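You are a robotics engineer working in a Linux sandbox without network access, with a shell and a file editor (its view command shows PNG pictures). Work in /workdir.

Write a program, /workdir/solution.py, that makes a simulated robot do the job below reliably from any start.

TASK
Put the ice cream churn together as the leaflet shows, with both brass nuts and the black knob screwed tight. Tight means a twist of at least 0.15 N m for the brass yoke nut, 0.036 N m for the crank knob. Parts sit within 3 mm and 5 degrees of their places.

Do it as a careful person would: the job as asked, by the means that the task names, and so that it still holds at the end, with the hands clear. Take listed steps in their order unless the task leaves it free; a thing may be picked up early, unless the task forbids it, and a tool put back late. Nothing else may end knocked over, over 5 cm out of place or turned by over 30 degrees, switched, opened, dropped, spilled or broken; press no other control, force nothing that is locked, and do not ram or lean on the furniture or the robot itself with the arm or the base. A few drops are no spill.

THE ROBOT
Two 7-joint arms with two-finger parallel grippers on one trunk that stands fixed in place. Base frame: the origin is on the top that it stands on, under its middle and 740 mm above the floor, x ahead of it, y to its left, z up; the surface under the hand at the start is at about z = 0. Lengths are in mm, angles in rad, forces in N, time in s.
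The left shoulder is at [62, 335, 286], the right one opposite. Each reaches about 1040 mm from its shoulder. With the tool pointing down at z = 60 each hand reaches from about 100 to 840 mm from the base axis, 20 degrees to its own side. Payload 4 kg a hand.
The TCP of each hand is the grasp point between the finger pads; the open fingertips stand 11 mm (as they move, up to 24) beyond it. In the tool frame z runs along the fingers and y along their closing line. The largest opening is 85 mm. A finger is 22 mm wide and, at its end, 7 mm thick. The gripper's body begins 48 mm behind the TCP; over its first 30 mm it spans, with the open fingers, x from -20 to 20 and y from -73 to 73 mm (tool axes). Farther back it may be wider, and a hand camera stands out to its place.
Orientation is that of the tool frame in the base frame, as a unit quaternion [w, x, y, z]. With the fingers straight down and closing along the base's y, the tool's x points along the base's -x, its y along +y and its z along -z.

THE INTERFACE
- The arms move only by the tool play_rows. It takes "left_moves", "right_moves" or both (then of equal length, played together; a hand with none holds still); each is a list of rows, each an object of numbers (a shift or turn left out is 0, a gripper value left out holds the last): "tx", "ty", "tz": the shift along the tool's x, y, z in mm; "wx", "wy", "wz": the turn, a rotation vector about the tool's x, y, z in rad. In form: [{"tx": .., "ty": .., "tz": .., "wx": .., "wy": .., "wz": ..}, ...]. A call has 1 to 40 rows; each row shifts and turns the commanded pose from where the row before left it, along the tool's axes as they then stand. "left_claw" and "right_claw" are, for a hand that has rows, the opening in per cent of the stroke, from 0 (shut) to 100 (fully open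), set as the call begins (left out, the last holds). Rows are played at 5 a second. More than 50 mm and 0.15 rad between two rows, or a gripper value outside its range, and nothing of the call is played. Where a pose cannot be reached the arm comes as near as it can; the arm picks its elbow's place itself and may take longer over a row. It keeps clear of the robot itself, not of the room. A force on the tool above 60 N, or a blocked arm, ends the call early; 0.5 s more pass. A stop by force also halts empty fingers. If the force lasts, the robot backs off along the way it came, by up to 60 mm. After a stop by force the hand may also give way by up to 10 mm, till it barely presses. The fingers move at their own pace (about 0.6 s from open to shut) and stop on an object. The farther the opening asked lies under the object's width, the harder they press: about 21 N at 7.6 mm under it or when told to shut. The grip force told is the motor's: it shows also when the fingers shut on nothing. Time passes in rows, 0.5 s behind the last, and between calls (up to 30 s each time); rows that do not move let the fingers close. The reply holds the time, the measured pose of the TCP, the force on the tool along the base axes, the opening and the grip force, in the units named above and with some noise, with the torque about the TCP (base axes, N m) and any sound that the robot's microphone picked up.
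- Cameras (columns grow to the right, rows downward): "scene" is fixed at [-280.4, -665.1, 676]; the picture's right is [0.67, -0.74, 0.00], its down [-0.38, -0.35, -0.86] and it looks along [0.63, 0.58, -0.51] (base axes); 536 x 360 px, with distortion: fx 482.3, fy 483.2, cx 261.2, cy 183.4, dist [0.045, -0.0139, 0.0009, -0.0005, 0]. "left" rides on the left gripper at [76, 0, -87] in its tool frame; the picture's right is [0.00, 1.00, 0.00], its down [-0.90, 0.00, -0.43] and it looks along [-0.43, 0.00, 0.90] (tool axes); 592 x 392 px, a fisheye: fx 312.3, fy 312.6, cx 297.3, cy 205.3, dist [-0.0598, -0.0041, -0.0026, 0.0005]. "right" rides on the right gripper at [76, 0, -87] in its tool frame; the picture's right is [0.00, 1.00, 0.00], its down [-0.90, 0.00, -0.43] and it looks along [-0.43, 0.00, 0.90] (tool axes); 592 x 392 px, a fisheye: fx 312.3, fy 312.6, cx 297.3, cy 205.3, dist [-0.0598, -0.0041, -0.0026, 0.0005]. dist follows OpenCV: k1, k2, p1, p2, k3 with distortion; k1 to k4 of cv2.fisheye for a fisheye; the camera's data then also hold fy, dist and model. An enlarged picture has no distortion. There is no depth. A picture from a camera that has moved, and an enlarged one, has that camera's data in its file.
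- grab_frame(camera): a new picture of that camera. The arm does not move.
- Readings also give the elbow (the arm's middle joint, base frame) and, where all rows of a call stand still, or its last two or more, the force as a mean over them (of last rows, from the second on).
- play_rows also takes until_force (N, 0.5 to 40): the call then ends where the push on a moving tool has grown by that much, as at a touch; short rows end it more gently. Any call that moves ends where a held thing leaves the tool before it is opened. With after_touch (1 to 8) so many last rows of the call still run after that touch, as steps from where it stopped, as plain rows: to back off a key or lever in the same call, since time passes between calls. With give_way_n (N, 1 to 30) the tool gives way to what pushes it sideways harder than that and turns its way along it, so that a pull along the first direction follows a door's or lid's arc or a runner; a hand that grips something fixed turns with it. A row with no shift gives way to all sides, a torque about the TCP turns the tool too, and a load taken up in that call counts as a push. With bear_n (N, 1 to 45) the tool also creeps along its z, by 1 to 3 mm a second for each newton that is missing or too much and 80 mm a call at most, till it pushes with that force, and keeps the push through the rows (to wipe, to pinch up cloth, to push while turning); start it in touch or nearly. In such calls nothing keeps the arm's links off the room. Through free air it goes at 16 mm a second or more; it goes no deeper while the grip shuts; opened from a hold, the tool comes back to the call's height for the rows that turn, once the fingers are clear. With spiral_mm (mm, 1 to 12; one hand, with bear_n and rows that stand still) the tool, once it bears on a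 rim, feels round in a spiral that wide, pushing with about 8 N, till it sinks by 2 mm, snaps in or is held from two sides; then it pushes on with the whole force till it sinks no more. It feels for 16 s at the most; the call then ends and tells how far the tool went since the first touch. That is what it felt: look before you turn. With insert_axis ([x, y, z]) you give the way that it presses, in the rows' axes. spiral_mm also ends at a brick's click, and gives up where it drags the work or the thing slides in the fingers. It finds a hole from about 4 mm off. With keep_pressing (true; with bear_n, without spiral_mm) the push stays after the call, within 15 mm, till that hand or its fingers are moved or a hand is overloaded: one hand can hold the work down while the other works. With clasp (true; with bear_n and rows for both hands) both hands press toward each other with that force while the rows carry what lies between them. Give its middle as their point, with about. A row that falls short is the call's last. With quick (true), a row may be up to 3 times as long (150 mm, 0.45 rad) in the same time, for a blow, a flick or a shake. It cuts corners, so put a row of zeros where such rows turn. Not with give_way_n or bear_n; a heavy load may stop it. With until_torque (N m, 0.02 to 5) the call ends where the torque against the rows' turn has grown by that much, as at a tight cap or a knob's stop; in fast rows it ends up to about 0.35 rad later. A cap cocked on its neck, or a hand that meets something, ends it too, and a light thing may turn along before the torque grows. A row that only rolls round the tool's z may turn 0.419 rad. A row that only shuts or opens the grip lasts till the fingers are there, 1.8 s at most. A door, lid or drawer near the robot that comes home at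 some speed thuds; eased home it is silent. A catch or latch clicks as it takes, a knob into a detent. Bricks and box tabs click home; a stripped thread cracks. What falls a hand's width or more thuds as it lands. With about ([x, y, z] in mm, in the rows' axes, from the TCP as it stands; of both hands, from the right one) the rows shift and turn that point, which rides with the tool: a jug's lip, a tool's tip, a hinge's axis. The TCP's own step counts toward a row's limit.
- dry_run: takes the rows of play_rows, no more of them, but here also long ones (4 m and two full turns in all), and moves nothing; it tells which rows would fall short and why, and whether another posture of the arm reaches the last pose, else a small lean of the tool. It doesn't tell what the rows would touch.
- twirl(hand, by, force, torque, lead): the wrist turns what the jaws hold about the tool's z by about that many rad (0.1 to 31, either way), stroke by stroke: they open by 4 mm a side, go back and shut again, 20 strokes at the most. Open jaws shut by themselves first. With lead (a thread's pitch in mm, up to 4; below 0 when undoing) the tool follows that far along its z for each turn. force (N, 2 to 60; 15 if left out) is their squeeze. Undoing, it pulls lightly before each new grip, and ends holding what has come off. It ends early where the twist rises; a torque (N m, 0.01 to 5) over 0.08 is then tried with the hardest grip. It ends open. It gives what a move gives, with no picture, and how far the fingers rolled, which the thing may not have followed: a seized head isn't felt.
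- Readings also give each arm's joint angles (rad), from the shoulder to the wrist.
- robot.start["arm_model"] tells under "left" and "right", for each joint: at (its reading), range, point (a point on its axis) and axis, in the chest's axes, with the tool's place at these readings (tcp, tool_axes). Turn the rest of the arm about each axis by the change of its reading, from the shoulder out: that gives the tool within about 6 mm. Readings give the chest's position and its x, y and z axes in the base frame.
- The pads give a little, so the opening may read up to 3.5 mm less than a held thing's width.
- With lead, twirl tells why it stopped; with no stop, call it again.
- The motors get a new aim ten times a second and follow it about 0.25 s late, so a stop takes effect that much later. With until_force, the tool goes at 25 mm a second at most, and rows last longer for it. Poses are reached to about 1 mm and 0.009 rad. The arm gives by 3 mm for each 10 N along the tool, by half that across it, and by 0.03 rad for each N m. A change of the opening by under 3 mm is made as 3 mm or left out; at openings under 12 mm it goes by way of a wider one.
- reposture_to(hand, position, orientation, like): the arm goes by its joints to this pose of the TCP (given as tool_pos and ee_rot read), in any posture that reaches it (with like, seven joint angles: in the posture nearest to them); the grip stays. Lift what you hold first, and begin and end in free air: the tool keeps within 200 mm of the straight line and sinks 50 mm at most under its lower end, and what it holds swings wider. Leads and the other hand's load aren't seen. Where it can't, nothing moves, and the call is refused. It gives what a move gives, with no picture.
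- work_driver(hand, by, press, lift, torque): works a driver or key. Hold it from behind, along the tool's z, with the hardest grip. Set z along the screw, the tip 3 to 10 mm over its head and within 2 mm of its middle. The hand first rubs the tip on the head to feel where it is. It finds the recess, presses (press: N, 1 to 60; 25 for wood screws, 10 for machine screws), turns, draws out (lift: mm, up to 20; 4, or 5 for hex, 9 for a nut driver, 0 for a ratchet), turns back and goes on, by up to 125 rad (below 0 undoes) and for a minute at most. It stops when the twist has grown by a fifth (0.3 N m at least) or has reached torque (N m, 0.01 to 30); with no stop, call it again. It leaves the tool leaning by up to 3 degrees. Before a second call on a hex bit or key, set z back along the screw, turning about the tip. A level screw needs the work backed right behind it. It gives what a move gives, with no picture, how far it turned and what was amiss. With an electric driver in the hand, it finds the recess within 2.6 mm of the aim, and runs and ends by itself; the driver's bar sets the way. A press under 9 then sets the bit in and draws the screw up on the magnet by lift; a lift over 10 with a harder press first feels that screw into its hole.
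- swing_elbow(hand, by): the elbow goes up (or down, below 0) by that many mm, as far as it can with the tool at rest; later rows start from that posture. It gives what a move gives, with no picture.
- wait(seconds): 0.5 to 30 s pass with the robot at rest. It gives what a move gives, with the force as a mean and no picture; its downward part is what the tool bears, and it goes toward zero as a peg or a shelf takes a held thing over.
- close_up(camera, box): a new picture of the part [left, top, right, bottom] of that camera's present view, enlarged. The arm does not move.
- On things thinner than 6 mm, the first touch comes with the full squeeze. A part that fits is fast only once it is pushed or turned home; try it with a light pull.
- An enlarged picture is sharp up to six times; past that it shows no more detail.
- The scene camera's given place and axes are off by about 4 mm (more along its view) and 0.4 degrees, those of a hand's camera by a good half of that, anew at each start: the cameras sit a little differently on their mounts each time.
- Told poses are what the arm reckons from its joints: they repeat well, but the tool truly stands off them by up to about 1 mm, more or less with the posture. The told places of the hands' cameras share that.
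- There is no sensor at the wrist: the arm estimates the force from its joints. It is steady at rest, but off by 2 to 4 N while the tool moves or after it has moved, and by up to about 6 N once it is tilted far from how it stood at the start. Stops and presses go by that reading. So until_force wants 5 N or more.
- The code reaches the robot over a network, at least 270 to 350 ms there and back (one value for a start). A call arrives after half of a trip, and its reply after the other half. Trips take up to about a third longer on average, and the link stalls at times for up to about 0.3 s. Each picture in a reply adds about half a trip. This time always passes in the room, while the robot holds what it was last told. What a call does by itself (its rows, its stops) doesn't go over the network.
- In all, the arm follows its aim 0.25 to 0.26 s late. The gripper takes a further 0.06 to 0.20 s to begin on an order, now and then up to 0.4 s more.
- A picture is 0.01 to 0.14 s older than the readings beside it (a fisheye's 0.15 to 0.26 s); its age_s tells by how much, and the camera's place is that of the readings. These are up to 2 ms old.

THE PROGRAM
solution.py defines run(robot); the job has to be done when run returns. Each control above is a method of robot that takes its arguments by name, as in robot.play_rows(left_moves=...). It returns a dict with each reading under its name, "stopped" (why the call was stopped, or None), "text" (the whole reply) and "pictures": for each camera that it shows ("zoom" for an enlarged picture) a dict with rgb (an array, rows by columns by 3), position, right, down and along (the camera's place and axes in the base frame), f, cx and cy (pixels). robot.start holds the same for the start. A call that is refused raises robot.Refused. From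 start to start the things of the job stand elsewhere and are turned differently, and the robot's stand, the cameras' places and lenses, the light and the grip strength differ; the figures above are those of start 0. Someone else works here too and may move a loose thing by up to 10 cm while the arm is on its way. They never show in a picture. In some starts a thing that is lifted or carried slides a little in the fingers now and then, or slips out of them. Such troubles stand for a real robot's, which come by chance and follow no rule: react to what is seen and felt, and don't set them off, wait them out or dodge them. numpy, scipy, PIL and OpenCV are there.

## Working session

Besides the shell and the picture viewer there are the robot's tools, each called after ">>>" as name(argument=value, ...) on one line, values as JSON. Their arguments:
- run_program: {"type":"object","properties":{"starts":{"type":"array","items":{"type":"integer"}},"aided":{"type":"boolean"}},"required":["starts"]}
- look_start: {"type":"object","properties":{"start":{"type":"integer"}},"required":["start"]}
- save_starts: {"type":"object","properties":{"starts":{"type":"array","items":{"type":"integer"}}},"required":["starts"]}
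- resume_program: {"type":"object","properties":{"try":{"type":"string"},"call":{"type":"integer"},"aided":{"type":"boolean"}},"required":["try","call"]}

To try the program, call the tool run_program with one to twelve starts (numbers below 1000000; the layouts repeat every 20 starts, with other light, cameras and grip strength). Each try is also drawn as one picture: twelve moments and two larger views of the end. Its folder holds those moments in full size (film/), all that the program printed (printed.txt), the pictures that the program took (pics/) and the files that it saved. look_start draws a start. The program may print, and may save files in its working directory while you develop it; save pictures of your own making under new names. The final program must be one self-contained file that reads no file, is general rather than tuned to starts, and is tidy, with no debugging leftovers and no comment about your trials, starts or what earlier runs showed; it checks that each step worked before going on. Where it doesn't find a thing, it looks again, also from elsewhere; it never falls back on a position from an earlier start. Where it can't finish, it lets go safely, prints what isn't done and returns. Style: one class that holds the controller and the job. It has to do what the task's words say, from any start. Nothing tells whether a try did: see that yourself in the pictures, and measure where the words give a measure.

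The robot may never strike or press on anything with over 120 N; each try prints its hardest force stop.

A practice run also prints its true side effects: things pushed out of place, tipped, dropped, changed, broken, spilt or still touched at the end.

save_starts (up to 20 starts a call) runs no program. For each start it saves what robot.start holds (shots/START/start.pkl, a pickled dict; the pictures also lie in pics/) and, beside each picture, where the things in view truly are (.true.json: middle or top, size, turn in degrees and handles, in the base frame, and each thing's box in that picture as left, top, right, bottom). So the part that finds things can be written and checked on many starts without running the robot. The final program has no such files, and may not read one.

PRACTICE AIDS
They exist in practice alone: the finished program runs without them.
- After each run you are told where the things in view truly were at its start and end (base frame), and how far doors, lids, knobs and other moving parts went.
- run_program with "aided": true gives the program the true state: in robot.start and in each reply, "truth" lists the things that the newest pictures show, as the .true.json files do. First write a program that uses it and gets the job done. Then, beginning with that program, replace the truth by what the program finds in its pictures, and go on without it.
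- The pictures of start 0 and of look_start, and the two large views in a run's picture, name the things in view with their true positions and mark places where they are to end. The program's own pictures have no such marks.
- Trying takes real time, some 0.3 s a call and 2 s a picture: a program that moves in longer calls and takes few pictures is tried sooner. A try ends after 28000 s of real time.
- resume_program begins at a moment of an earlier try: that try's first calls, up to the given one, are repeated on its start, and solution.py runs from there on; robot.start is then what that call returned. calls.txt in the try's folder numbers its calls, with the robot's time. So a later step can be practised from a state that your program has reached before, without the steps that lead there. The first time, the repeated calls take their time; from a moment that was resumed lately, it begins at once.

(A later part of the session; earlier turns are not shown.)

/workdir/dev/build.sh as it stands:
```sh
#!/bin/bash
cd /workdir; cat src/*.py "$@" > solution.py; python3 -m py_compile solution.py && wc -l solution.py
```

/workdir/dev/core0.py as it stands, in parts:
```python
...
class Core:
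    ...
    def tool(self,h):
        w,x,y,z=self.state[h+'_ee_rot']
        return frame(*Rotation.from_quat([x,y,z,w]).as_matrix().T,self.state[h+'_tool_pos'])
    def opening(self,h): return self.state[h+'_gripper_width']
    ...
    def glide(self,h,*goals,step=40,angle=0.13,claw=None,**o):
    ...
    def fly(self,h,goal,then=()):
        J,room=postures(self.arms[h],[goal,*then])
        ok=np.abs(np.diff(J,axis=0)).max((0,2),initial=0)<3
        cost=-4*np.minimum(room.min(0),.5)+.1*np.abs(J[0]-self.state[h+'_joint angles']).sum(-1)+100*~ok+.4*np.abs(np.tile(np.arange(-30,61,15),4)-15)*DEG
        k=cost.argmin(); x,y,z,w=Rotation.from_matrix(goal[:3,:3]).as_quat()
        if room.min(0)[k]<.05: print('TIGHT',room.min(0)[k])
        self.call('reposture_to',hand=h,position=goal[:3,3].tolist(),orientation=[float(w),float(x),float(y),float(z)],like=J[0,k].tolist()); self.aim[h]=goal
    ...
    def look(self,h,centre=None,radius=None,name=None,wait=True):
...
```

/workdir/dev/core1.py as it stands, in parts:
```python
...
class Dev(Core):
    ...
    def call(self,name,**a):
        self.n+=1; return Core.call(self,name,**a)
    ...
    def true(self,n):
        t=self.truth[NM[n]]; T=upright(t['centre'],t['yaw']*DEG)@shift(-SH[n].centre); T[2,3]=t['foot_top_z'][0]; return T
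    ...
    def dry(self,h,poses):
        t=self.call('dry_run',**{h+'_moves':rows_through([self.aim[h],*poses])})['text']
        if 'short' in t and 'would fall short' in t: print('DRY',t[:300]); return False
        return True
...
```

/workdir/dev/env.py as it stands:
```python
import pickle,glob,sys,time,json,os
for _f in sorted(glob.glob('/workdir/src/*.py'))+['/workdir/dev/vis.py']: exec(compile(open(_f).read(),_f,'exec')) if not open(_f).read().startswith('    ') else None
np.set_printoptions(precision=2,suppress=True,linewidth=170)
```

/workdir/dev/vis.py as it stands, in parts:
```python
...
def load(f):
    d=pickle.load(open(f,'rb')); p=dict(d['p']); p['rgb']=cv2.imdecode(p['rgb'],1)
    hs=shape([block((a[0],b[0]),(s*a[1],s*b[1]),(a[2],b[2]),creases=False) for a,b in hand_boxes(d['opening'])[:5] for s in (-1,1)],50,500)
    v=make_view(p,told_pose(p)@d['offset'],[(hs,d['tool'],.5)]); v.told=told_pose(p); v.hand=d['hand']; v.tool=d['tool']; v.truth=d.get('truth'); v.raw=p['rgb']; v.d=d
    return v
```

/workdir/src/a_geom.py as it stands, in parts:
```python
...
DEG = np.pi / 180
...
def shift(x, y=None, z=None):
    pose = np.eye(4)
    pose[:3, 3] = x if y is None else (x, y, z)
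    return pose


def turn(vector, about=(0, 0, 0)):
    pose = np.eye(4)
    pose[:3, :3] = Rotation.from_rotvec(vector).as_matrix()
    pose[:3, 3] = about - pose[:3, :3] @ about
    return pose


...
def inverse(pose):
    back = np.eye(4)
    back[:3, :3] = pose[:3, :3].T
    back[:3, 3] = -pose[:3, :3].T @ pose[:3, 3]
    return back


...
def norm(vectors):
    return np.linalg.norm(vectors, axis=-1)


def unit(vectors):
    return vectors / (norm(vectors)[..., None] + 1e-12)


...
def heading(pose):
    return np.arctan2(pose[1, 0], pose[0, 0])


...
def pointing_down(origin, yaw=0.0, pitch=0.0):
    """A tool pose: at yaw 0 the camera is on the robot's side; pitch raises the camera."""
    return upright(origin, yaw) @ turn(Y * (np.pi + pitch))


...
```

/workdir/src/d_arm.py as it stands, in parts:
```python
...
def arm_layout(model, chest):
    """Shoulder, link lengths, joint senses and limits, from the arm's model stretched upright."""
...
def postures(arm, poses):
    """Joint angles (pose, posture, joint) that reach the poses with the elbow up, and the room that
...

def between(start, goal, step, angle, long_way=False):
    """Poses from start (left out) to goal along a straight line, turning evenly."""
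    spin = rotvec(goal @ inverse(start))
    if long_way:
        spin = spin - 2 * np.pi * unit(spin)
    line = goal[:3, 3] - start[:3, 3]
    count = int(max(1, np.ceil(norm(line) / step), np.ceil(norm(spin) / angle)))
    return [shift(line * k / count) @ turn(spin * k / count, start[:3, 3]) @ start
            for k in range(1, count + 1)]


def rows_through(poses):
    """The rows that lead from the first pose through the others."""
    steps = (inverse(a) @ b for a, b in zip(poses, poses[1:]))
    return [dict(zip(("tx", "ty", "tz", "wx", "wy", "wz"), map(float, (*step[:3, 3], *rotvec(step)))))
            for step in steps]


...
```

>>> resume_program(try="021_start5", call=511, aided=true)

```text
start 5: the program ran to its end; ended at 1162 s after 35 calls; force stops 0; side effects: none; picture: runs/022_start5/film.png
truly, at the start (base frame, mm): ice cream pail middle [305.0, 63.0, 72.0], turned 91.0 degrees; cream can middle [460.0, 370.0, 63.0], turned -22.0 degrees; ice cream dasher middle [467.0, 262.0, 92.0], turned 97.0 degrees; can cover middle [300.0, 319.0, 21.0], turned -169.0 degrees; churn yoke middle [357.0, -235.0, 27.0], turned 0.0 degrees; ice cream crank middle [458.0, -157.0, 30.0], turned 88.0 degrees; brass yoke nut middle [294.0, 254.0, 18.0], turned -10.0 degrees; brass yoke nut middle [365.0, -78.0, 18.0], turned 53.0 degrees; crank knob middle [267.0, -86.0, 24.0], turned 55.0 degrees; right churn board middle [355.0, -175.0, 5.0], turned -90.0 degrees; churn leaflet middle [615.0, 60.0, 133.0], turned -90.0 degrees; small yellow t-shirt middle [483.0, 530.0, 38.0], its own corners (two of the hem, then the upper outer ends) [[483.0, 518.0, 27.0], [497.0, 536.0, 5.0], [424.0, 552.0, 5.0], [565.0, 570.0, 7.0]], the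 middle of its top edge [490.0, 591.0, 5.0], 18% lying open; ironing basket middle [480.0, 537.0, 23.0], turned 0.0 degrees; left churn board middle [368.0, 292.0, 5.0], turned -93.0 degrees
truly, at the end (base frame, mm): ice cream pail middle [305.0, 63.0, 72.0], turned 90.0 degrees; cream can middle [305.0, 64.0, 68.0], turned -76.0 degrees; can cover middle [306.0, 64.0, 128.0], turned -140.0 degrees; churn yoke middle [306.0, 64.0, 142.0], turned 90.0 degrees; ice cream crank middle [310.0, 37.0, 180.0], turned -84.0 degrees; brass yoke nut middle [294.0, 254.0, 18.0], turned -10.0 degrees; brass yoke nut middle [306.0, -25.0, 138.0], turned 6.0 degrees; crank knob middle [307.0, 64.0, 186.0], turned 10.0 degrees; right churn board middle [355.0, -175.0, 5.0], turned -90.0 degrees; left churn board middle [368.0, 292.0, 5.0], turned -93.0 degrees; churn leaflet middle [615.0, 60.0, 133.0], turned -90.0 degrees
left t 1043.1 p [306.3, 64.6, 207.7] yaw -10 F [-0.7, -0.1, 0.8] T [0.04, -0.25, 0.04] w 37.6 g 0.0 J7 -2.744 ['fingers rolled: 0.035', 'strokes: 2', 'stopped: the twist at the wrist rose to the torque asked for']
0.02 knob -138.0 [171.0, 200.0] crank -83.0 0 dasher 8.0 rel 305.0
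twirl left t 1057.1 p [306.7, 64.5, 208.2] yaw -17 F [0.6, -0.2, 1.1] T [0.0, -0.01, 0.08] w 37.6 g 0.0 J7 -2.637 ['fingers rolled: 0.157', 'strokes: 2', 'stopped: the twist at the wrist rose to the torque asked for']
0.036 knob -157.0 [171.0, 200.0] crank -80.0 0 dasher 8.0 rel 283.0
twirl left t 1072.0 p [307.6, 63.2, 208.3] yaw -143 F [-0.9, -0.9, 0.9] T [0.17, -0.15, -0.02] w 38.0 g 0.0 J7 -0.637 ['fingers rolled: 2.496', 'strokes: 2']
0.06 knob 64.0 [171.0, 200.0] crank -83.0 0 dasher 8.0 rel 147.0
twirl left t 1089.3 p [305.8, 64.0, 208.1] yaw -8 F [-0.2, -0.5, 2.4] T [0.12, -0.15, 0.09] w 38.0 g 0.1 J7 -2.62 ['fingers rolled: 0.035', 'strokes: 2', 'stopped: the twist at the wrist rose to the torque asked for']
0.06 knob 55.0 [171.0, 200.0] crank -82.0 0 dasher 8.0 rel 137.0
twirl left t 1104.8 p [305.2, 63.7, 208.2] yaw -31 F [1.4, -0.7, 1.0] T [0.08, 0.09, 0.17] w 37.6 g 0.1 J7 -2.276 ['fingers rolled: 0.209', 'strokes: 2', 'stopped: the twist at the wrist rose to the torque asked for']
0.1 knob 27.0 [171.0, 200.0] crank -83.0 0 dasher 8.0 rel 110.0
twirl left t 1119.4 p [305.7, 64.1, 208.5] yaw -10 F [0.4, -1.1, 0.7] T [0.27, -0.07, 0.0] w 38.0 g 0.1 J7 -2.588 ['fingers rolled: 0.052', 'strokes: 2', 'stopped: the twist at the wrist rose to the torque asked for']
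0.1 knob 15.0 [171.0, 200.0] crank -82.0 0 dasher 8.0 rel 97.0
twirl left t 1133.3 p [306.3, 63.7, 208.3] yaw -11 F [-0.5, -0.6, 1.2] T [0.06, -0.23, -0.03] w 36.9 g 0.1 J7 -2.58 ['fingers rolled: 0.035', 'strokes: 2', 'stopped: the twist at the wrist rose to the torque asked for']
0.15 knob 12.0 [171.0, 200.0] crank -85.0 0 dasher 8.0 rel 97.0
twirl left t 1147.4 p [306.7, 63.8, 209.3] yaw -12 F [0.3, -0.9, 0.3] T [0.2, -0.19, 0.1] w 37.6 g 0.0 J7 -2.569 ['fingers rolled: 0.035', 'strokes: 2', 'stopped: the twist at the wrist rose to the torque asked for']
0.2 knob 10.0 [171.0, 200.0] crank -84.0 0 dasher 8.0 rel 94.0
twirl left t 1161.4 p [307.1, 64.3, 208.7] yaw -14 F [0.6, -0.7, 0.1] T [0.23, -0.06, 0.06] w 37.6 g 0.1 J7 -2.531 ['fingers rolled: 0.14', 'strokes: 2', 'stopped: the twist at the wrist rose to the torque asked for']
0.3 knob 10.0 [171.0, 200.0] crank -84.0 0 dasher 8.0 rel 94.0
105.15210747718811
```

```bash
cd /workdir && cat $(ls -d runs/* | tail -1)/printed.txt | sed 's/np.float64//g; s/p \[.*J7//' | cut -c1-230 | head -12
```

```text
 right t 1023.3  -0.059 []
held knob -127.0 [171.0, 200.0] crank -82.0 0 dasher 8.0 rel 315.0
CK held 519 1029.5
twirl left t 1043.1  -2.744 ['fingers rolled: 0.035', 'strokes: 2', 'stopped: the twist at the wrist rose to the torque asked for']
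0.02 knob -138.0 [171.0, 200.0] crank -83.0 0 dasher 8.0 rel 305.0
twirl left t 1057.1  -2.637 ['fingers rolled: 0.157', 'strokes: 2', 'stopped: the twist at the wrist rose to the torque asked for']
0.036 knob -157.0 [171.0, 200.0] crank -80.0 0 dasher 8.0 rel 283.0
twirl left t 1072.0  -0.637 ['fingers rolled: 2.496', 'strokes: 2']
0.06 knob 64.0 [171.0, 200.0] crank -83.0 0 dasher 8.0 rel 147.0
twirl left t 1089.3  -2.62 ['fingers rolled: 0.035', 'strokes: 2', 'stopped: the twist at the wrist rose to the torque asked for']
0.06 knob 55.0 [171.0, 200.0] crank -82.0 0 dasher 8.0 rel 137.0
twirl left t 1104.8  -2.276 ['fingers rolled: 0.209', 'strokes: 2', 'stopped: the twist at the wrist rose to the torque asked for']
```

```bash
cd /workdir
python3 - <<'EOF'
exec(open('dev/env.py').read())
for st in range(20):
  s=pickle.load(open(f'shots/{st}/start.pkl','rb'))
  print(st,s['left_tool_pos'],np.array(s['left_joint angles']).round(1),s['right_tool_pos'],np.array(s['right_joint angles']).round(1),s['left_ee_rot'][1],s['right_ee_rot'][1])
print(arm_layout(s['arm_model']['right'],s['chest position']))
names={}
for st in range(20):
  T={}
  for f in glob.glob(f'shots/{st}/pics/*.true.json'):
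    for t in json.load(open(f))['things']: T[t['name']]=t
  b=T.get('ironing basket'); sh=[t for n,t in T.items() if 'shirt' in n]
  print(st,b and (b['centre'],b['size'],b['yaw']),[t['top_z'] for t in sh],T['churn leaflet']['centre'],T['churn leaflet']['yaw'],[n for n in T if not any(k in n for k in('churn','cream','can','nut','knob','basket','shirt'))])
EOF
```

```text
0 [457.9, 49.1, 391.3] [ 0.5  0.4 -0.2  1.   0.1  1.7  2.4] [414.6, -351.7, 337.6] [ 2.  -0.7  1.3  1.7  0.6  1.6  2.4] -0.002 0.0
1 [352.0, 131.4, 378.6] [ 0.2  0.1 -0.5  1.5  0.1  1.5  2.5] [479.2, -256.2, 319.2] [-0.6  0.6 -1.3  1.5  0.6  1.5  2.4] 0.0 -0.001
2 [432.2, 330.3, 360.5] [-0.9  0.5 -1.4  1.5  0.5  1.6  2.7] [376.0, 4.4, 381.7] [ 0.8  0.4  0.   1.2 -0.   1.6  2.3] -0.001 0.0
3 [415.6, 350.1, 369.3] [ 2.  -0.5  1.4  1.6  0.5  1.6  2.6] [376.2, -11.4, 344.7] [ 0.8  0.3 -0.   1.3  0.   1.5  2.4] -0.002 0.001
4 [454.5, 388.7, 292.6] [ 0.5  0.3  0.9  1.7 -0.3  1.3 -2.7] [376.0, -22.6, 292.5] [ 0.7  0.3 -0.   1.5  0.   1.3  2.4] -0.004 -0.001
5 [501.0, 377.8, 333.1] [ 0.6  0.4  1.   1.4 -0.4  1.5 -2.7] [440.9, -129.4, 298.1] [ 0.   0.4 -0.7  1.5  0.2  1.3  2.4] -0.001 -0.001
6 [386.2, 250.5, 338.1] [ 2.2 -0.6  1.3  1.7  0.5  1.6  2.2] [374.3, -40.1, 338.1] [ 0.6  0.3 -0.2  1.4  0.1  1.4  2.3] -0.001 0.0
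7 [380.4, 259.1, 370.7] [ 2.1 -0.5  1.3  1.6  0.5  1.6  2.4] [428.7, -165.4, 340.1] [-0.2  0.3 -0.9  1.5  0.2  1.5  2.5] 0.0 0.0
8 [395.0, 236.1, 334.2] [-0.3  0.1 -0.6  1.7  0.1  1.4  2.8] [364.1, -94.8, 364.1] [ 0.4  0.2 -0.3  1.5  0.1  1.5  2.4] 0.0 0.0
9 [419.8, 188.2, 373.8] [-0.1  0.2 -0.7  1.4  0.1  1.5  2.6] [426.3, -172.4, 369.9] [-0.3  0.3 -0.9  1.4  0.3  1.5  2.5] -0.001 -0.001
10 [466.7, 279.0, 346.6] [-0.7  0.5 -1.2  1.4  0.5  1.5  2.6] [442.2, -125.4, 301.7] [ 0.   0.4 -0.7  1.5  0.3  1.4  2.4] -0.001 -0.001
11 [412.4, 203.6, 324.6] [-0.6  0.4 -1.4  1.6  0.4  1.5  2.3] [442.7, -122.6, 288.9] [ 0.1  0.4 -0.6  1.5  0.2  1.3  2.4] 0.0 -0.002
12 [373.7, 268.0, 362.7] [ 0.1  0.  -0.1  1.7  0.   1.5  2.9] [443.2, -119.6, 317.3] [ 0.   0.4 -0.7  1.4  0.2  1.4  2.4] 0.0 0.0
13 [384.1, 252.2, 308.2] [ 2.3 -0.8  1.2  1.8  0.7  1.6  2. ] [355.3, -124.1, 380.8] [ 0.2  0.1 -0.5  1.5  0.1  1.5  2.5] 0.003 0.0
14 [423.9, 641.4, 320.8] [-0.5  0.4  0.3  1.3 -0.1  1.4 -2.3] [375.1, 28.4, 359.3] [ 0.8  0.4 -0.   1.2  0.   1.6  2.3] -0.001 0.0
15 [363.4, 97.2, 387.9] [ 0.4  0.2 -0.4  1.4  0.1  1.6  2.4] [475.0, -264.5, 309.9] [-0.5  0.5 -1.1  1.5  0.4  1.4  2.6] 0.0 -0.001
16 [395.2, 235.5, 376.3] [-0.4  0.1 -0.8  1.5  0.1  1.5  2.8] [352.1, -132.6, 373.5] [ 0.2  0.1 -0.5  1.5  0.1  1.5  2.5] -0.001 -0.001
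17 [400.8, 426.5, 299.9] [ 0.7  0.2  1.2  1.8 -0.2  1.3 -2.6] [376.6, -16.1, 306.1] [ 0.8  0.3 -0.   1.5  0.   1.3  2.4] 0.0 0.0
18 [443.8, 314.7, 307.4] [-0.9  0.7 -1.6  1.6  0.7  1.6  2.4] [437.1, -141.3, 314.3] [-0.   0.4 -0.7  1.5  0.2  1.4  2.5] -0.004 -0.001
19 [377.1, 262.1, 350.0] [ 2.1 -0.6  1.3  1.7  0.5  1.6  2.2] [360.6, -106.0, 362.3] [ 0.3  0.2 -0.4  1.5  0.1  1.5  2.4] 0.001 -0.001
namespace(shoulder=array([  60. , -330.1,  285.8]), links=array([420.82, 314.31, 309.5 ]), senses=array([ 1.,  1., -1.,  1., -1.,  1., -1.]), limits=array([3.05, 2.2 , 3.05, 2.53, 3.05, 2.04, 3.05]))
0 None [] [565.0, -40.0, 133.0] -90.0 []
1 None [] [516.0, 10.0, 133.0] -90.0 []
2 ([380.0, 587.0, 23.0], [245.0, 205.0, 45.0], 0.0) [120.0] [489.0, 96.0, 133.0] -90.0 []
3 ([480.0, 587.0, 23.0], [245.0, 205.0, 45.0], 0.0) [120.0] [599.0, 134.0, 133.0] -89.0 []
4 ([430.0, 587.0, 23.0], [245.0, 205.0, 45.0], 0.0) [120.0] [567.0, 183.0, 133.0] -90.0 []
5 ([480.0, 537.0, 23.0], [245.0, 205.0, 45.0], 0.0) [120.0] [615.0, 60.0, 133.0] -90.0 []
6 ([480.0, 537.0, 23.0], [245.0, 205.0, 45.0], 0.0) [120.0] [615.0, 60.0, 133.0] -90.0 []
7 None [120.0] [615.0, 60.0, 133.0] -90.0 []
8 ([380.0, 537.0, 23.0], [245.0, 205.0, 45.0], 0.0) [120.0] [502.0, 97.0, 133.0] -90.0 []
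9 None [] [515.0, 60.0, 133.0] -90.0 []
10 None [120.0] [561.0, 53.0, 133.0] -88.0 []
11 None [120.0] [616.0, 81.0, 133.0] -90.0 []
12 ([380.0, 537.0, 23.0], [245.0, 205.0, 45.0], 0.0) [120.0] [515.0, 60.0, 133.0] -90.0 []
13 ([380.0, 537.0, 23.0], [245.0, 205.0, 45.0], 0.0) [120.0] [522.0, 59.0, 133.0] -90.0 []
14 ([380.0, 637.0, 23.0], [245.0, 205.0, 45.0], 0.0) [120.0] [512.0, 203.0, 133.0] -90.0 []
15 None [] [615.0, -40.0, 133.0] -90.0 []
16 None [120.0] [569.0, 45.0, 133.0] -91.0 []
17 ([480.0, 587.0, 23.0], [245.0, 205.0, 45.0], 0.0) [120.0] [620.0, 106.0, 133.0] -91.0 []
18 ([480.0, 537.0, 23.0], [245.0, 205.0, 45.0], 0.0) [120.0] [593.0, 91.0, 133.0] -90.0 []
19 ([480.0, 537.0, 23.0], [245.0, 205.0, 45.0], 0.0) [120.0] [610.0, 53.0, 133.0] -88.0 []
```

```bash
cd /workdir && python3 - <<'EOF'
s=open('src/d_arm.py').read()
old=s[s.index("def between("):s.index("def rows_through")]
new='''def between(start, goal, step=45, angle=0.14, long_way=False):
    """Poses from start (left out) to goal along a straight line, swinging and rolling evenly."""
    axis = np.cross(start[:3, 2], goal[:3, 2])
    swing = unit(axis) * np.arctan2(norm(axis), start[:3, 2] @ goal[:3, 2])
    roll = heading(inverse(turn(swing) @ start) @ goal)
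    roll -= long_way * np.copysign(2 * np.pi, roll)
    line = goal[:3, 3] - start[:3, 3]
    count = int(max(1, np.ceil(norm(line) / step), np.ceil(np.hypot(norm(swing), roll) / angle)))
    return [shift(line * part) @ turn(swing * part, start[:3, 3]) @ start @ turn(Z * roll * part)
            for part in np.arange(1, count + 1) / count]


'''
open('src/d_arm.py','w').write(s.replace(old,new))
EOF
cat > dev/env.py <<'EOF'
import pickle,glob,sys,time,json,os
exec(compile(''.join(open(_f).read() for _f in sorted(glob.glob('/workdir/src/*.py'))),'/workdir/tmp/all.py','exec'))
open('/workdir/tmp/all.py','w').write(''.join(open(_f).read() for _f in sorted(glob.glob('/workdir/src/*.py'))))
exec(open('/workdir/dev/vis.py').read())
np.set_printoptions(precision=2,suppress=True,linewidth=170)
EOF
cat > dev/e14.py <<'EOF'
def run(robot):
    b=Dev(robot); t0=time.time()
    def box(h,bx,name):
        p=b.call('close_up',camera=h,box=bx)['pictures']['zoom']
        pickle.dump(dict(p={k:(a if k!='rgb' else cv2.imencode('.png',a)[1]) for k,a in p.items()},hand=h,tool=b.tool(h),opening=b.opening(h),offset=np.eye(4),truth=dict(b.truth)),open(name+'.pkl','wb'))
    def way(h,T):
        for lw in sorted((False,True),key=lambda lw:abs(b.state[h+'_joint angles'][6]+b.arms[h].senses[6]*sum(r['wz'] for r in rows_through([b.aim[h],*between(b.aim[h],T,200,.5,lw)])))):
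            ps=between(b.aim[h],T,200,1.,lw)
            if b.dry(h,ps): b.glide(h,*ps,step=45,angle=.14); return
        print('FLY'); b.fly(h,T)
    def rep(h):
        J,room=postures(b.arms[h],[b.tool(h)]); j=np.array(b.state[h+'_joint angles']); k=np.abs(J[0]-j).max(1).argmin()
        print(h,b.state['clock'],b.tool(h)[:3,3].round(),j.round(1),'branch',k//7,'swivel',k%7*15-30,'err %.2f'%np.abs(J[0,k]-j).max())
    PK={'left':pointing_down((300,560,380),-150*DEG),'right':pointing_down((300,-540,380),150*DEG)}
    way('left',PK['left']); rep('left')
    for h,sts in (('right',[(440,-280),(240,-200),(260,0),(440,-60)]),('left',[(440,400),(260,480),(260,200),(440,160)])):
        for k,(x,y) in enumerate(sts):
            way(h,pointing_down((x,y,345),np.pi,14*DEG)); b.call('wait',seconds=.5); rep(h)
            box(h,[36,0,326,290],f's_{h}{k}a'); box(h,[266,0,556,290],f's_{h}{k}b')
        P=np.array(b.truth['ice cream pail']['centre'])
        way(h,pointing_down((P[0],P[1],345),np.pi)); b.glide(h,pointing_down((P[0],P[1],270),np.pi))
        s=b.arms[h].senses[6]
        for k,j in enumerate((-2.35,-.8,.8,2.35)):
            a=(j-b.state[h+'_joint angles'][6])*s; n=int(np.ceil(abs(a)/.41)); b.call('play_rows',**{h+'_moves':[dict(wz=float(a/n))]*n}); b.aim[h]=b.aim[h]@turn(Z*a)
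            b.look(h,P+[0,0,30],115,name=f'c_{h}{k}'); rep(h)
        b.glide(h,shift(0,0,80)@b.aim[h]); way(h,PK[h]); rep(h)
    print(time.time()-t0)
EOF
dev/build.sh dev/core0.py dev/core1.py dev/e14.py
```

```text
668 solution.py
```

>>> run_program(starts=[0,1,2,3,6,7,11,12,13,16,17,18], aided=true)

```text
start 0: the program ran to its end; ended at 110 s after 78 calls; force stops 0; side effects: none; picture: runs/023_start0/film.png
truly, at the start (base frame, mm): ice cream pail middle [293.0, -42.0, 72.0], turned 21.0 degrees; cream can middle [333.0, 259.0, 63.0], turned 179.0 degrees; ice cream dasher middle [355.0, 164.0, 92.0], turned -110.0 degrees; can cover middle [249.0, 254.0, 21.0], turned -36.0 degrees; churn yoke middle [396.0, -363.0, 23.0], turned 142.0 degrees; ice cream crank middle [446.0, -227.0, 12.0], turned -88.0 degrees; brass yoke nut middle [252.0, 160.0, 18.0], turned 9.0 degrees; brass yoke nut middle [250.0, -184.0, 18.0], turned 35.0 degrees; crank knob middle [237.0, -264.0, 24.0], turned -94.0 degrees; churn leaflet middle [565.0, -40.0, 133.0], turned -90.0 degrees; right churn board middle [297.0, -279.0, 5.0], turned -94.0 degrees; left churn board middle [311.0, 204.0, 5.0], turned -91.0 degrees
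truly, at the end (base frame, mm): ice cream pail middle [293.0, -42.0, 72.0], turned 21.0 degrees; cream can middle [333.0, 259.0, 63.0], turned 179.0 degrees; ice cream dasher middle [355.0, 164.0, 92.0], turned -110.0 degrees; can cover middle [249.0, 254.0, 21.0], turned -36.0 degrees; churn yoke middle [396.0, -363.0, 23.0], turned 142.0 degrees; ice cream crank middle [446.0, -227.0, 12.0], turned -88.0 degrees; brass yoke nut middle [252.0, 160.0, 18.0], turned 9.0 degrees; brass yoke nut middle [250.0, -184.0, 18.0], turned 35.0 degrees; crank knob middle [237.0, -264.0, 24.0], turned -94.0 degrees; small yellow t-shirt middle [433.0, 430.0, 38.0], its own corners (two of the hem, then the upper outer ends) [[433.0, 418.0, 27.0], [447.0, 436.0, 5.0], [374.0, 452.0, 5.0], [515.0, 470.0, 7.0]], the middle of its top edge [440.0, 491.0, 5.0], 18% lying open; ironing basket middle [430.0, 437.0, 23.0], turned 0.0 degrees
left 6.7 [301. 560. 379.] [-0.3  0.   0.5  1.6 -0.   1.5  0.3] branch 0 swivel 0 err 0.52
right 14.0 [ 440. -280.  346.] [ 1.7  0.2  1.9  1.8 -0.3  1.2  0.2] branch 0 swivel -30 err 0.16
right 18.9 [ 241. -200.  346.] [ 2.3  0.8  2.6  2.1 -0.5  1.5  0.4] branch 0 swivel -30 err 0.78
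right 23.7 [261.  -0. 346.] [ 2.2  0.7  2.   1.7 -0.6  1.5 -0.3] branch 0 swivel -30 err 0.52
right 28.2 [440. -61. 346.] [ 1.6  0.6  1.7  1.5 -0.6  1.4 -0. ] branch 0 swivel -30 err 0.46
right 36.8 [294. -43. 270.] [ 1.7  1.1  2.2  1.8 -1.   2.  -1.9] branch 0 swivel -30 err 0.87
right 40.3 [294. -42. 271.] [ 1.9  0.5  1.5  1.8 -0.5  1.3 -1.4] branch 0 swivel -30 err 0.21
right 44.8 [294. -43. 271.] [ 0.9  0.2 -0.   1.8  0.   1.2  0.2] branch 0 swivel 0 err 0.02
right 49.3 [294. -43. 271.] [-0.   0.5 -1.4  1.7  0.5  1.3  1.8] branch 0 swivel 30 err 0.10
right 57.8 [ 300. -540.  381.] [-2.   0.2 -1.5  1.6  0.2  1.5 -0.1] branch 0 swivel 15 err 0.14
left 61.6 [440. 399. 345.] [-0.   0.   0.2  1.8 -0.1  1.1  0.3] branch 0 swivel 0 err 0.23
left 67.0 [262. 479. 344.] [-0.1 -0.4  0.5  2.   0.   1.2  0.6] branch 2 swivel 15 err 0.14
left 72.8 [261. 201. 345.] [-0.1 -0.4 -0.5  2.  -0.1  1.3 -0.4] branch 2 swivel -30 err 0.05
left 78.1 [440. 160. 345.] [-0.1  0.2 -0.7  1.6  0.3  1.2 -0.7] branch 0 swivel 15 err 0.42
left 86.5 [293. -42. 270.] [ 1.   0.3 -0.1  1.6  0.   1.2 -2. ] branch 0 swivel 0 err 0.05
left 90.2 [293. -42. 271.] [ 0.4  0.5 -1.   1.5  0.5  1.3 -1.2] branch 0 swivel 30 err 0.04
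left 94.7 [293. -42. 270.] [ 0.3  0.9 -1.7  1.5  0.9  1.7  0.4] branch 0 swivel 60 err 0.11
left 99.2 [293. -42. 270.] [ 0.4  1.2 -2.   1.5  1.2  2.   2.1] branch 0 swivel 60 err 0.45
left 109.6 [301. 560. 381.] [-1.9  0.4 -1.6  1.6  0.4  1.6 -0.2] branch 0 swivel 30 err 0.09
71.2572832107544

start 1: the program ran to its end; ended at 110 s after 78 calls; force stops 0; side effects: none; picture: runs/023_start1/film.png
truly, at the start (base frame, mm): ice cream pail middle [212.0, 7.0, 72.0], turned -161.0 degrees; cream can middle [310.0, 269.0, 63.0], turned 20.0 degrees; ice cream dasher middle [432.0, 188.0, 77.0], turned -84.0 degrees; can cover middle [169.0, 299.0, 21.0], turned -108.0 degrees; churn yoke middle [306.0, -290.0, 23.0], turned -178.0 degrees; ice cream crank middle [382.0, -194.0, 21.0], turned 88.0 degrees; brass yoke nut middle [242.0, 162.0, 18.0], turned 6.0 degrees; brass yoke nut middle [184.0, -134.0, 18.0], turned -19.0 degrees; crank knob middle [222.0, -224.0, 24.0], turned 79.0 degrees; churn leaflet middle [516.0, 10.0, 133.0], turned -90.0 degrees; right churn board middle [254.0, -222.0, 5.0], turned -91.0 degrees; left churn board middle [255.0, 245.0, 5.0], turned -90.0 degrees
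truly, at the end (base frame, mm): ice cream pail middle [212.0, 7.0, 72.0], turned -161.0 degrees; cream can middle [310.0, 269.0, 63.0], turned 20.0 degrees; ice cream dasher middle [432.0, 188.0, 77.0], turned -84.0 degrees; can cover middle [169.0, 299.0, 21.0], turned -108.0 degrees; churn yoke middle [306.0, -290.0, 23.0], turned -178.0 degrees; ice cream crank middle [382.0, -194.0, 21.0], turned 88.0 degrees; brass yoke nut middle [242.0, 162.0, 18.0], turned 6.0 degrees; brass yoke nut middle [184.0, -134.0, 18.0], turned -19.0 degrees; crank knob middle [222.0, -224.0, 24.0], turned 79.0 degrees; small yellow t-shirt middle [383.0, 480.0, 38.0], its own corners (two of the hem, then the upper outer ends) [[383.0, 468.0, 27.0], [397.0, 486.0, 5.0], [324.0, 502.0, 5.0], [465.0, 520.0, 7.0]], the middle of its top edge [390.0, 541.0, 5.0], 18% lying open; ironing basket middle [380.0, 487.0, 23.0], turned 0.0 degrees
left 6.6 [300. 560. 381.] [-0.5  0.   0.2  1.6 -0.   1.5  0.3] branch 0 swivel 0 err 0.24
right 13.8 [ 440. -280.  345.] [-0.6  0.  -0.7  1.7  0.1  1.1 -0.2] branch 2 swivel 0 err 0.72
right 18.5 [ 240. -200.  345.] [-0.5 -0.6 -0.6  2.  -0.3  1.4 -0.1] branch 2 swivel -30 err 0.41
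right 23.2 [260.  -1. 345.] [-0.9 -0.6 -1.4  1.6 -0.5  1.4 -0.5] branch 2 swivel -30 err 0.36
right 27.7 [440. -61. 345.] [-1.6 -0.6 -1.7  1.5 -0.5  1.4 -0.1] branch 2 swivel -30 err 0.27
right 36.7 [212.   7. 270.] [-1.1 -0.7 -1.4  1.7 -0.7  1.5 -2.2] branch 2 swivel -30 err 0.41
right 40.5 [211.   7. 270.] [-1.1 -0.4 -1.8  1.7 -0.4  1.3 -1.1] branch 2 swivel -30 err 0.07
right 44.9 [212.   6. 270.] [-1.4 -0.3 -2.4  1.8 -0.2  1.2  0.5] branch 2 swivel -15 err 0.14
right 49.4 [212.   6. 270.] [-1.7 -0.2 -2.7  1.8 -0.1  1.2  2.3] branch 2 swivel -15 err 0.44
right 58.0 [ 300. -540.  382.] [-2.6 -0.2 -1.6  1.6 -0.2  1.6  0.5] branch 2 swivel -15 err 0.15
left 62.5 [440. 400. 347.] [-0.3  0.  -0.   1.8 -0.1  1.1  0.2] branch 0 swivel 0 err 0.04
left 67.7 [260. 480. 347.] [-0.5 -0.3  0.3  2.  -0.1  1.3  0.8] branch 2 swivel 15 err 0.21
left 72.7 [260. 200. 346.] [-0.5 -0.5 -0.7  2.  -0.3  1.3 -0.1] branch 2 swivel -30 err 0.33
left 78.4 [440. 160. 346.] [-0.5  0.3 -1.2  1.6  0.4  1.2 -0.8] branch 0 swivel 15 err 0.08
left 86.2 [212.   7. 271.] [ 0.6  0.2 -0.6  1.8  0.1  1.2 -2.1] branch 0 swivel 15 err 0.39
left 89.9 [212.   7. 271.] [ 0.2  0.5 -1.4  1.8  0.5  1.3 -1.2] branch 0 swivel 30 err 0.06
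left 94.1 [212.   7. 271.] [ 0.2  0.9 -1.9  1.8  0.9  1.7  0.3] branch 0 swivel 60 err 0.17
left 98.6 [212.   7. 271.] [ 0.4  1.2 -2.2  1.8  1.1  2.   2.1] branch 0 swivel 60 err 0.52
left 109.4 [299. 560. 380.] [-1.9  0.4 -1.6  1.6  0.4  1.6 -0.2] branch 0 swivel 30 err 0.10
72.02164459228516

start 2: the program ran to its end; ended at 115 s after 78 calls; force stops 0; side effects: none; picture: runs/023_start2/film.png
truly, at the start (base frame, mm): ice cream pail middle [248.0, 109.0, 72.0], turned -30.0 degrees; cream can middle [352.0, 421.0, 63.0], turned -28.0 degrees; ice cream dasher middle [315.0, 295.0, 92.0], turned -90.0 degrees; can cover middle [218.0, 405.0, 21.0], turned -80.0 degrees; churn yoke middle [304.0, -191.0, 27.0], turned 173.0 degrees; ice cream crank middle [316.0, -91.0, 30.0], turned -18.0 degrees; brass yoke nut middle [172.0, 300.0, 18.0], turned -83.0 degrees; brass yoke nut middle [240.0, -102.0, 18.0], turned -4.0 degrees; crank knob middle [163.0, -124.0, 24.0], turned 28.0 degrees; churn leaflet middle [489.0, 96.0, 133.0], turned -90.0 degrees; left churn board middle [255.0, 345.0, 5.0], turned -90.0 degrees; small yellow t-shirt middle [383.0, 579.0, 38.0], its own corners (two of the hem, then the upper outer ends) [[383.0, 568.0, 27.0], [397.0, 586.0, 5.0], [324.0, 602.0, 5.0], [465.0, 620.0, 7.0]], the middle of its top edge [390.0, 641.0, 5.0], 18% lying open; right churn board middle [255.0, -125.0, 5.0], turned -90.0 degrees; ironing basket middle [380.0, 587.0, 23.0], turned 0.0 degrees
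truly, at the end (base frame, mm): ice cream pail middle [248.0, 109.0, 72.0], turned -30.0 degrees; cream can middle [352.0, 421.0, 63.0], turned -28.0 degrees; ice cream dasher middle [315.0, 295.0, 92.0], turned -90.0 degrees; can cover middle [218.0, 405.0, 21.0], turned -80.0 degrees; churn yoke middle [304.0, -191.0, 27.0], turned 173.0 degrees; ice cream crank middle [316.0, -91.0, 30.0], turned -18.0 degrees; brass yoke nut middle [172.0, 300.0, 18.0], turned -83.0 degrees; brass yoke nut middle [240.0, -102.0, 18.0], turned -4.0 degrees; crank knob middle [163.0, -124.0, 24.0], turned 28.0 degrees; small yellow t-shirt middle [383.0, 579.0, 38.0], its own corners (two of the hem, then the upper outer ends) [[383.0, 568.0, 27.0], [397.0, 586.0, 5.0], [324.0, 602.0, 5.0], [465.0, 620.0, 7.0]], the middle of its top edge [390.0, 641.0, 5.0], 18% lying open; ironing basket middle [380.0, 587.0, 23.0], turned 0.0 degrees; left churn board middle [255.0, 345.0, 5.0], turned -90.0 degrees
left 6.7 [300. 560. 380.] [-1.4  0.1 -0.7  1.6  0.   1.5  0.2] branch 0 swivel 0 err 0.65
right 14.0 [ 440. -280.  345.] [ 0.6 -0.   0.4  1.8  0.   1.1 -0.2] branch 0 swivel 0 err 0.44
right 19.2 [ 240. -201.  344.] [ 0.8 -0.4 -0.   2.   0.2  1.3 -0.9] branch 2 swivel 0 err 0.06
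right 24.8 [260.  -1. 345.] [ 0.9  0.1 -0.3  1.6  0.3  1.3 -1.3] branch 0 swivel 0 err 0.31
right 30.2 [439. -60. 345.] [ 0.6  0.2 -0.1  1.5  0.2  1.2 -0.8] branch 0 swivel 0 err 0.14
right 39.6 [248. 110. 270.] [ 1.6  0.5  0.7  1.4 -0.3  1.3 -2. ] branch 0 swivel -15 err 0.17
right 43.4 [248. 110. 270.] [ 1.   0.4 -0.3  1.4  0.1  1.3 -1.2] branch 0 swivel 0 err 0.25
right 47.8 [248. 110. 271.] [ 0.5  0.8 -1.3  1.4  0.8  1.5  0.3] branch 0 swivel 45 err 0.11
right 52.5 [248. 109. 271.] [ 0.5  1.1 -1.8  1.4  1.1  1.8  2.1] branch 0 swivel 60 err 0.29
right 62.6 [ 299. -540.  382.] [-1.9  0.4 -1.7  1.6  0.4  1.6 -0.3] branch 0 swivel 30 err 0.11
left 67.2 [440. 401. 345.] [-1.1  0.1 -1.   1.7 -0.   1.1  0.2] branch 0 swivel 15 err 0.64
left 72.7 [260. 480. 345.] [-1.3 -0.3 -0.3  2.  -0.3  1.3  1.1] branch 2 swivel -15 err 0.16
left 78.1 [261. 200. 344.] [-1.3 -0.9 -0.6  2.  -0.7  1.8  0.7] branch 2 swivel -30 err 1.13
left 82.9 [441. 160. 345.] [-1.8 -0.9 -1.1  1.6 -1.   1.7  0.6] branch 2 swivel -30 err 0.63
left 92.5 [249. 109. 270.] [-1.2 -0.8 -1.2  2.  -0.7  1.6 -2.3] branch 2 swivel -30 err 0.51
left 96.4 [249. 109. 270.] [-1.  -0.2 -1.6  2.  -0.2  1.2 -1.5] branch 2 swivel -15 err 0.15
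left 101.4 [249. 109. 270.] [-1.2 -0.1 -1.9  2.  -0.1  1.2  0.6] branch 2 swivel -15 err 0.44
left 105.9 [249. 109. 270.] [-1.3 -0.1 -2.1  2.  -0.   1.2  2.3] branch 2 swivel -15 err 0.56
left 114.5 [301. 560. 381.] [-1.8  0.2 -1.3  1.5  0.2  1.5  0. ] branch 0 swivel 15 err 0.12
74.51859188079834

start 3: the program ran to its end; ended at 109 s after 78 calls; force stops 0; side effects: none; picture: runs/023_start3/film.png
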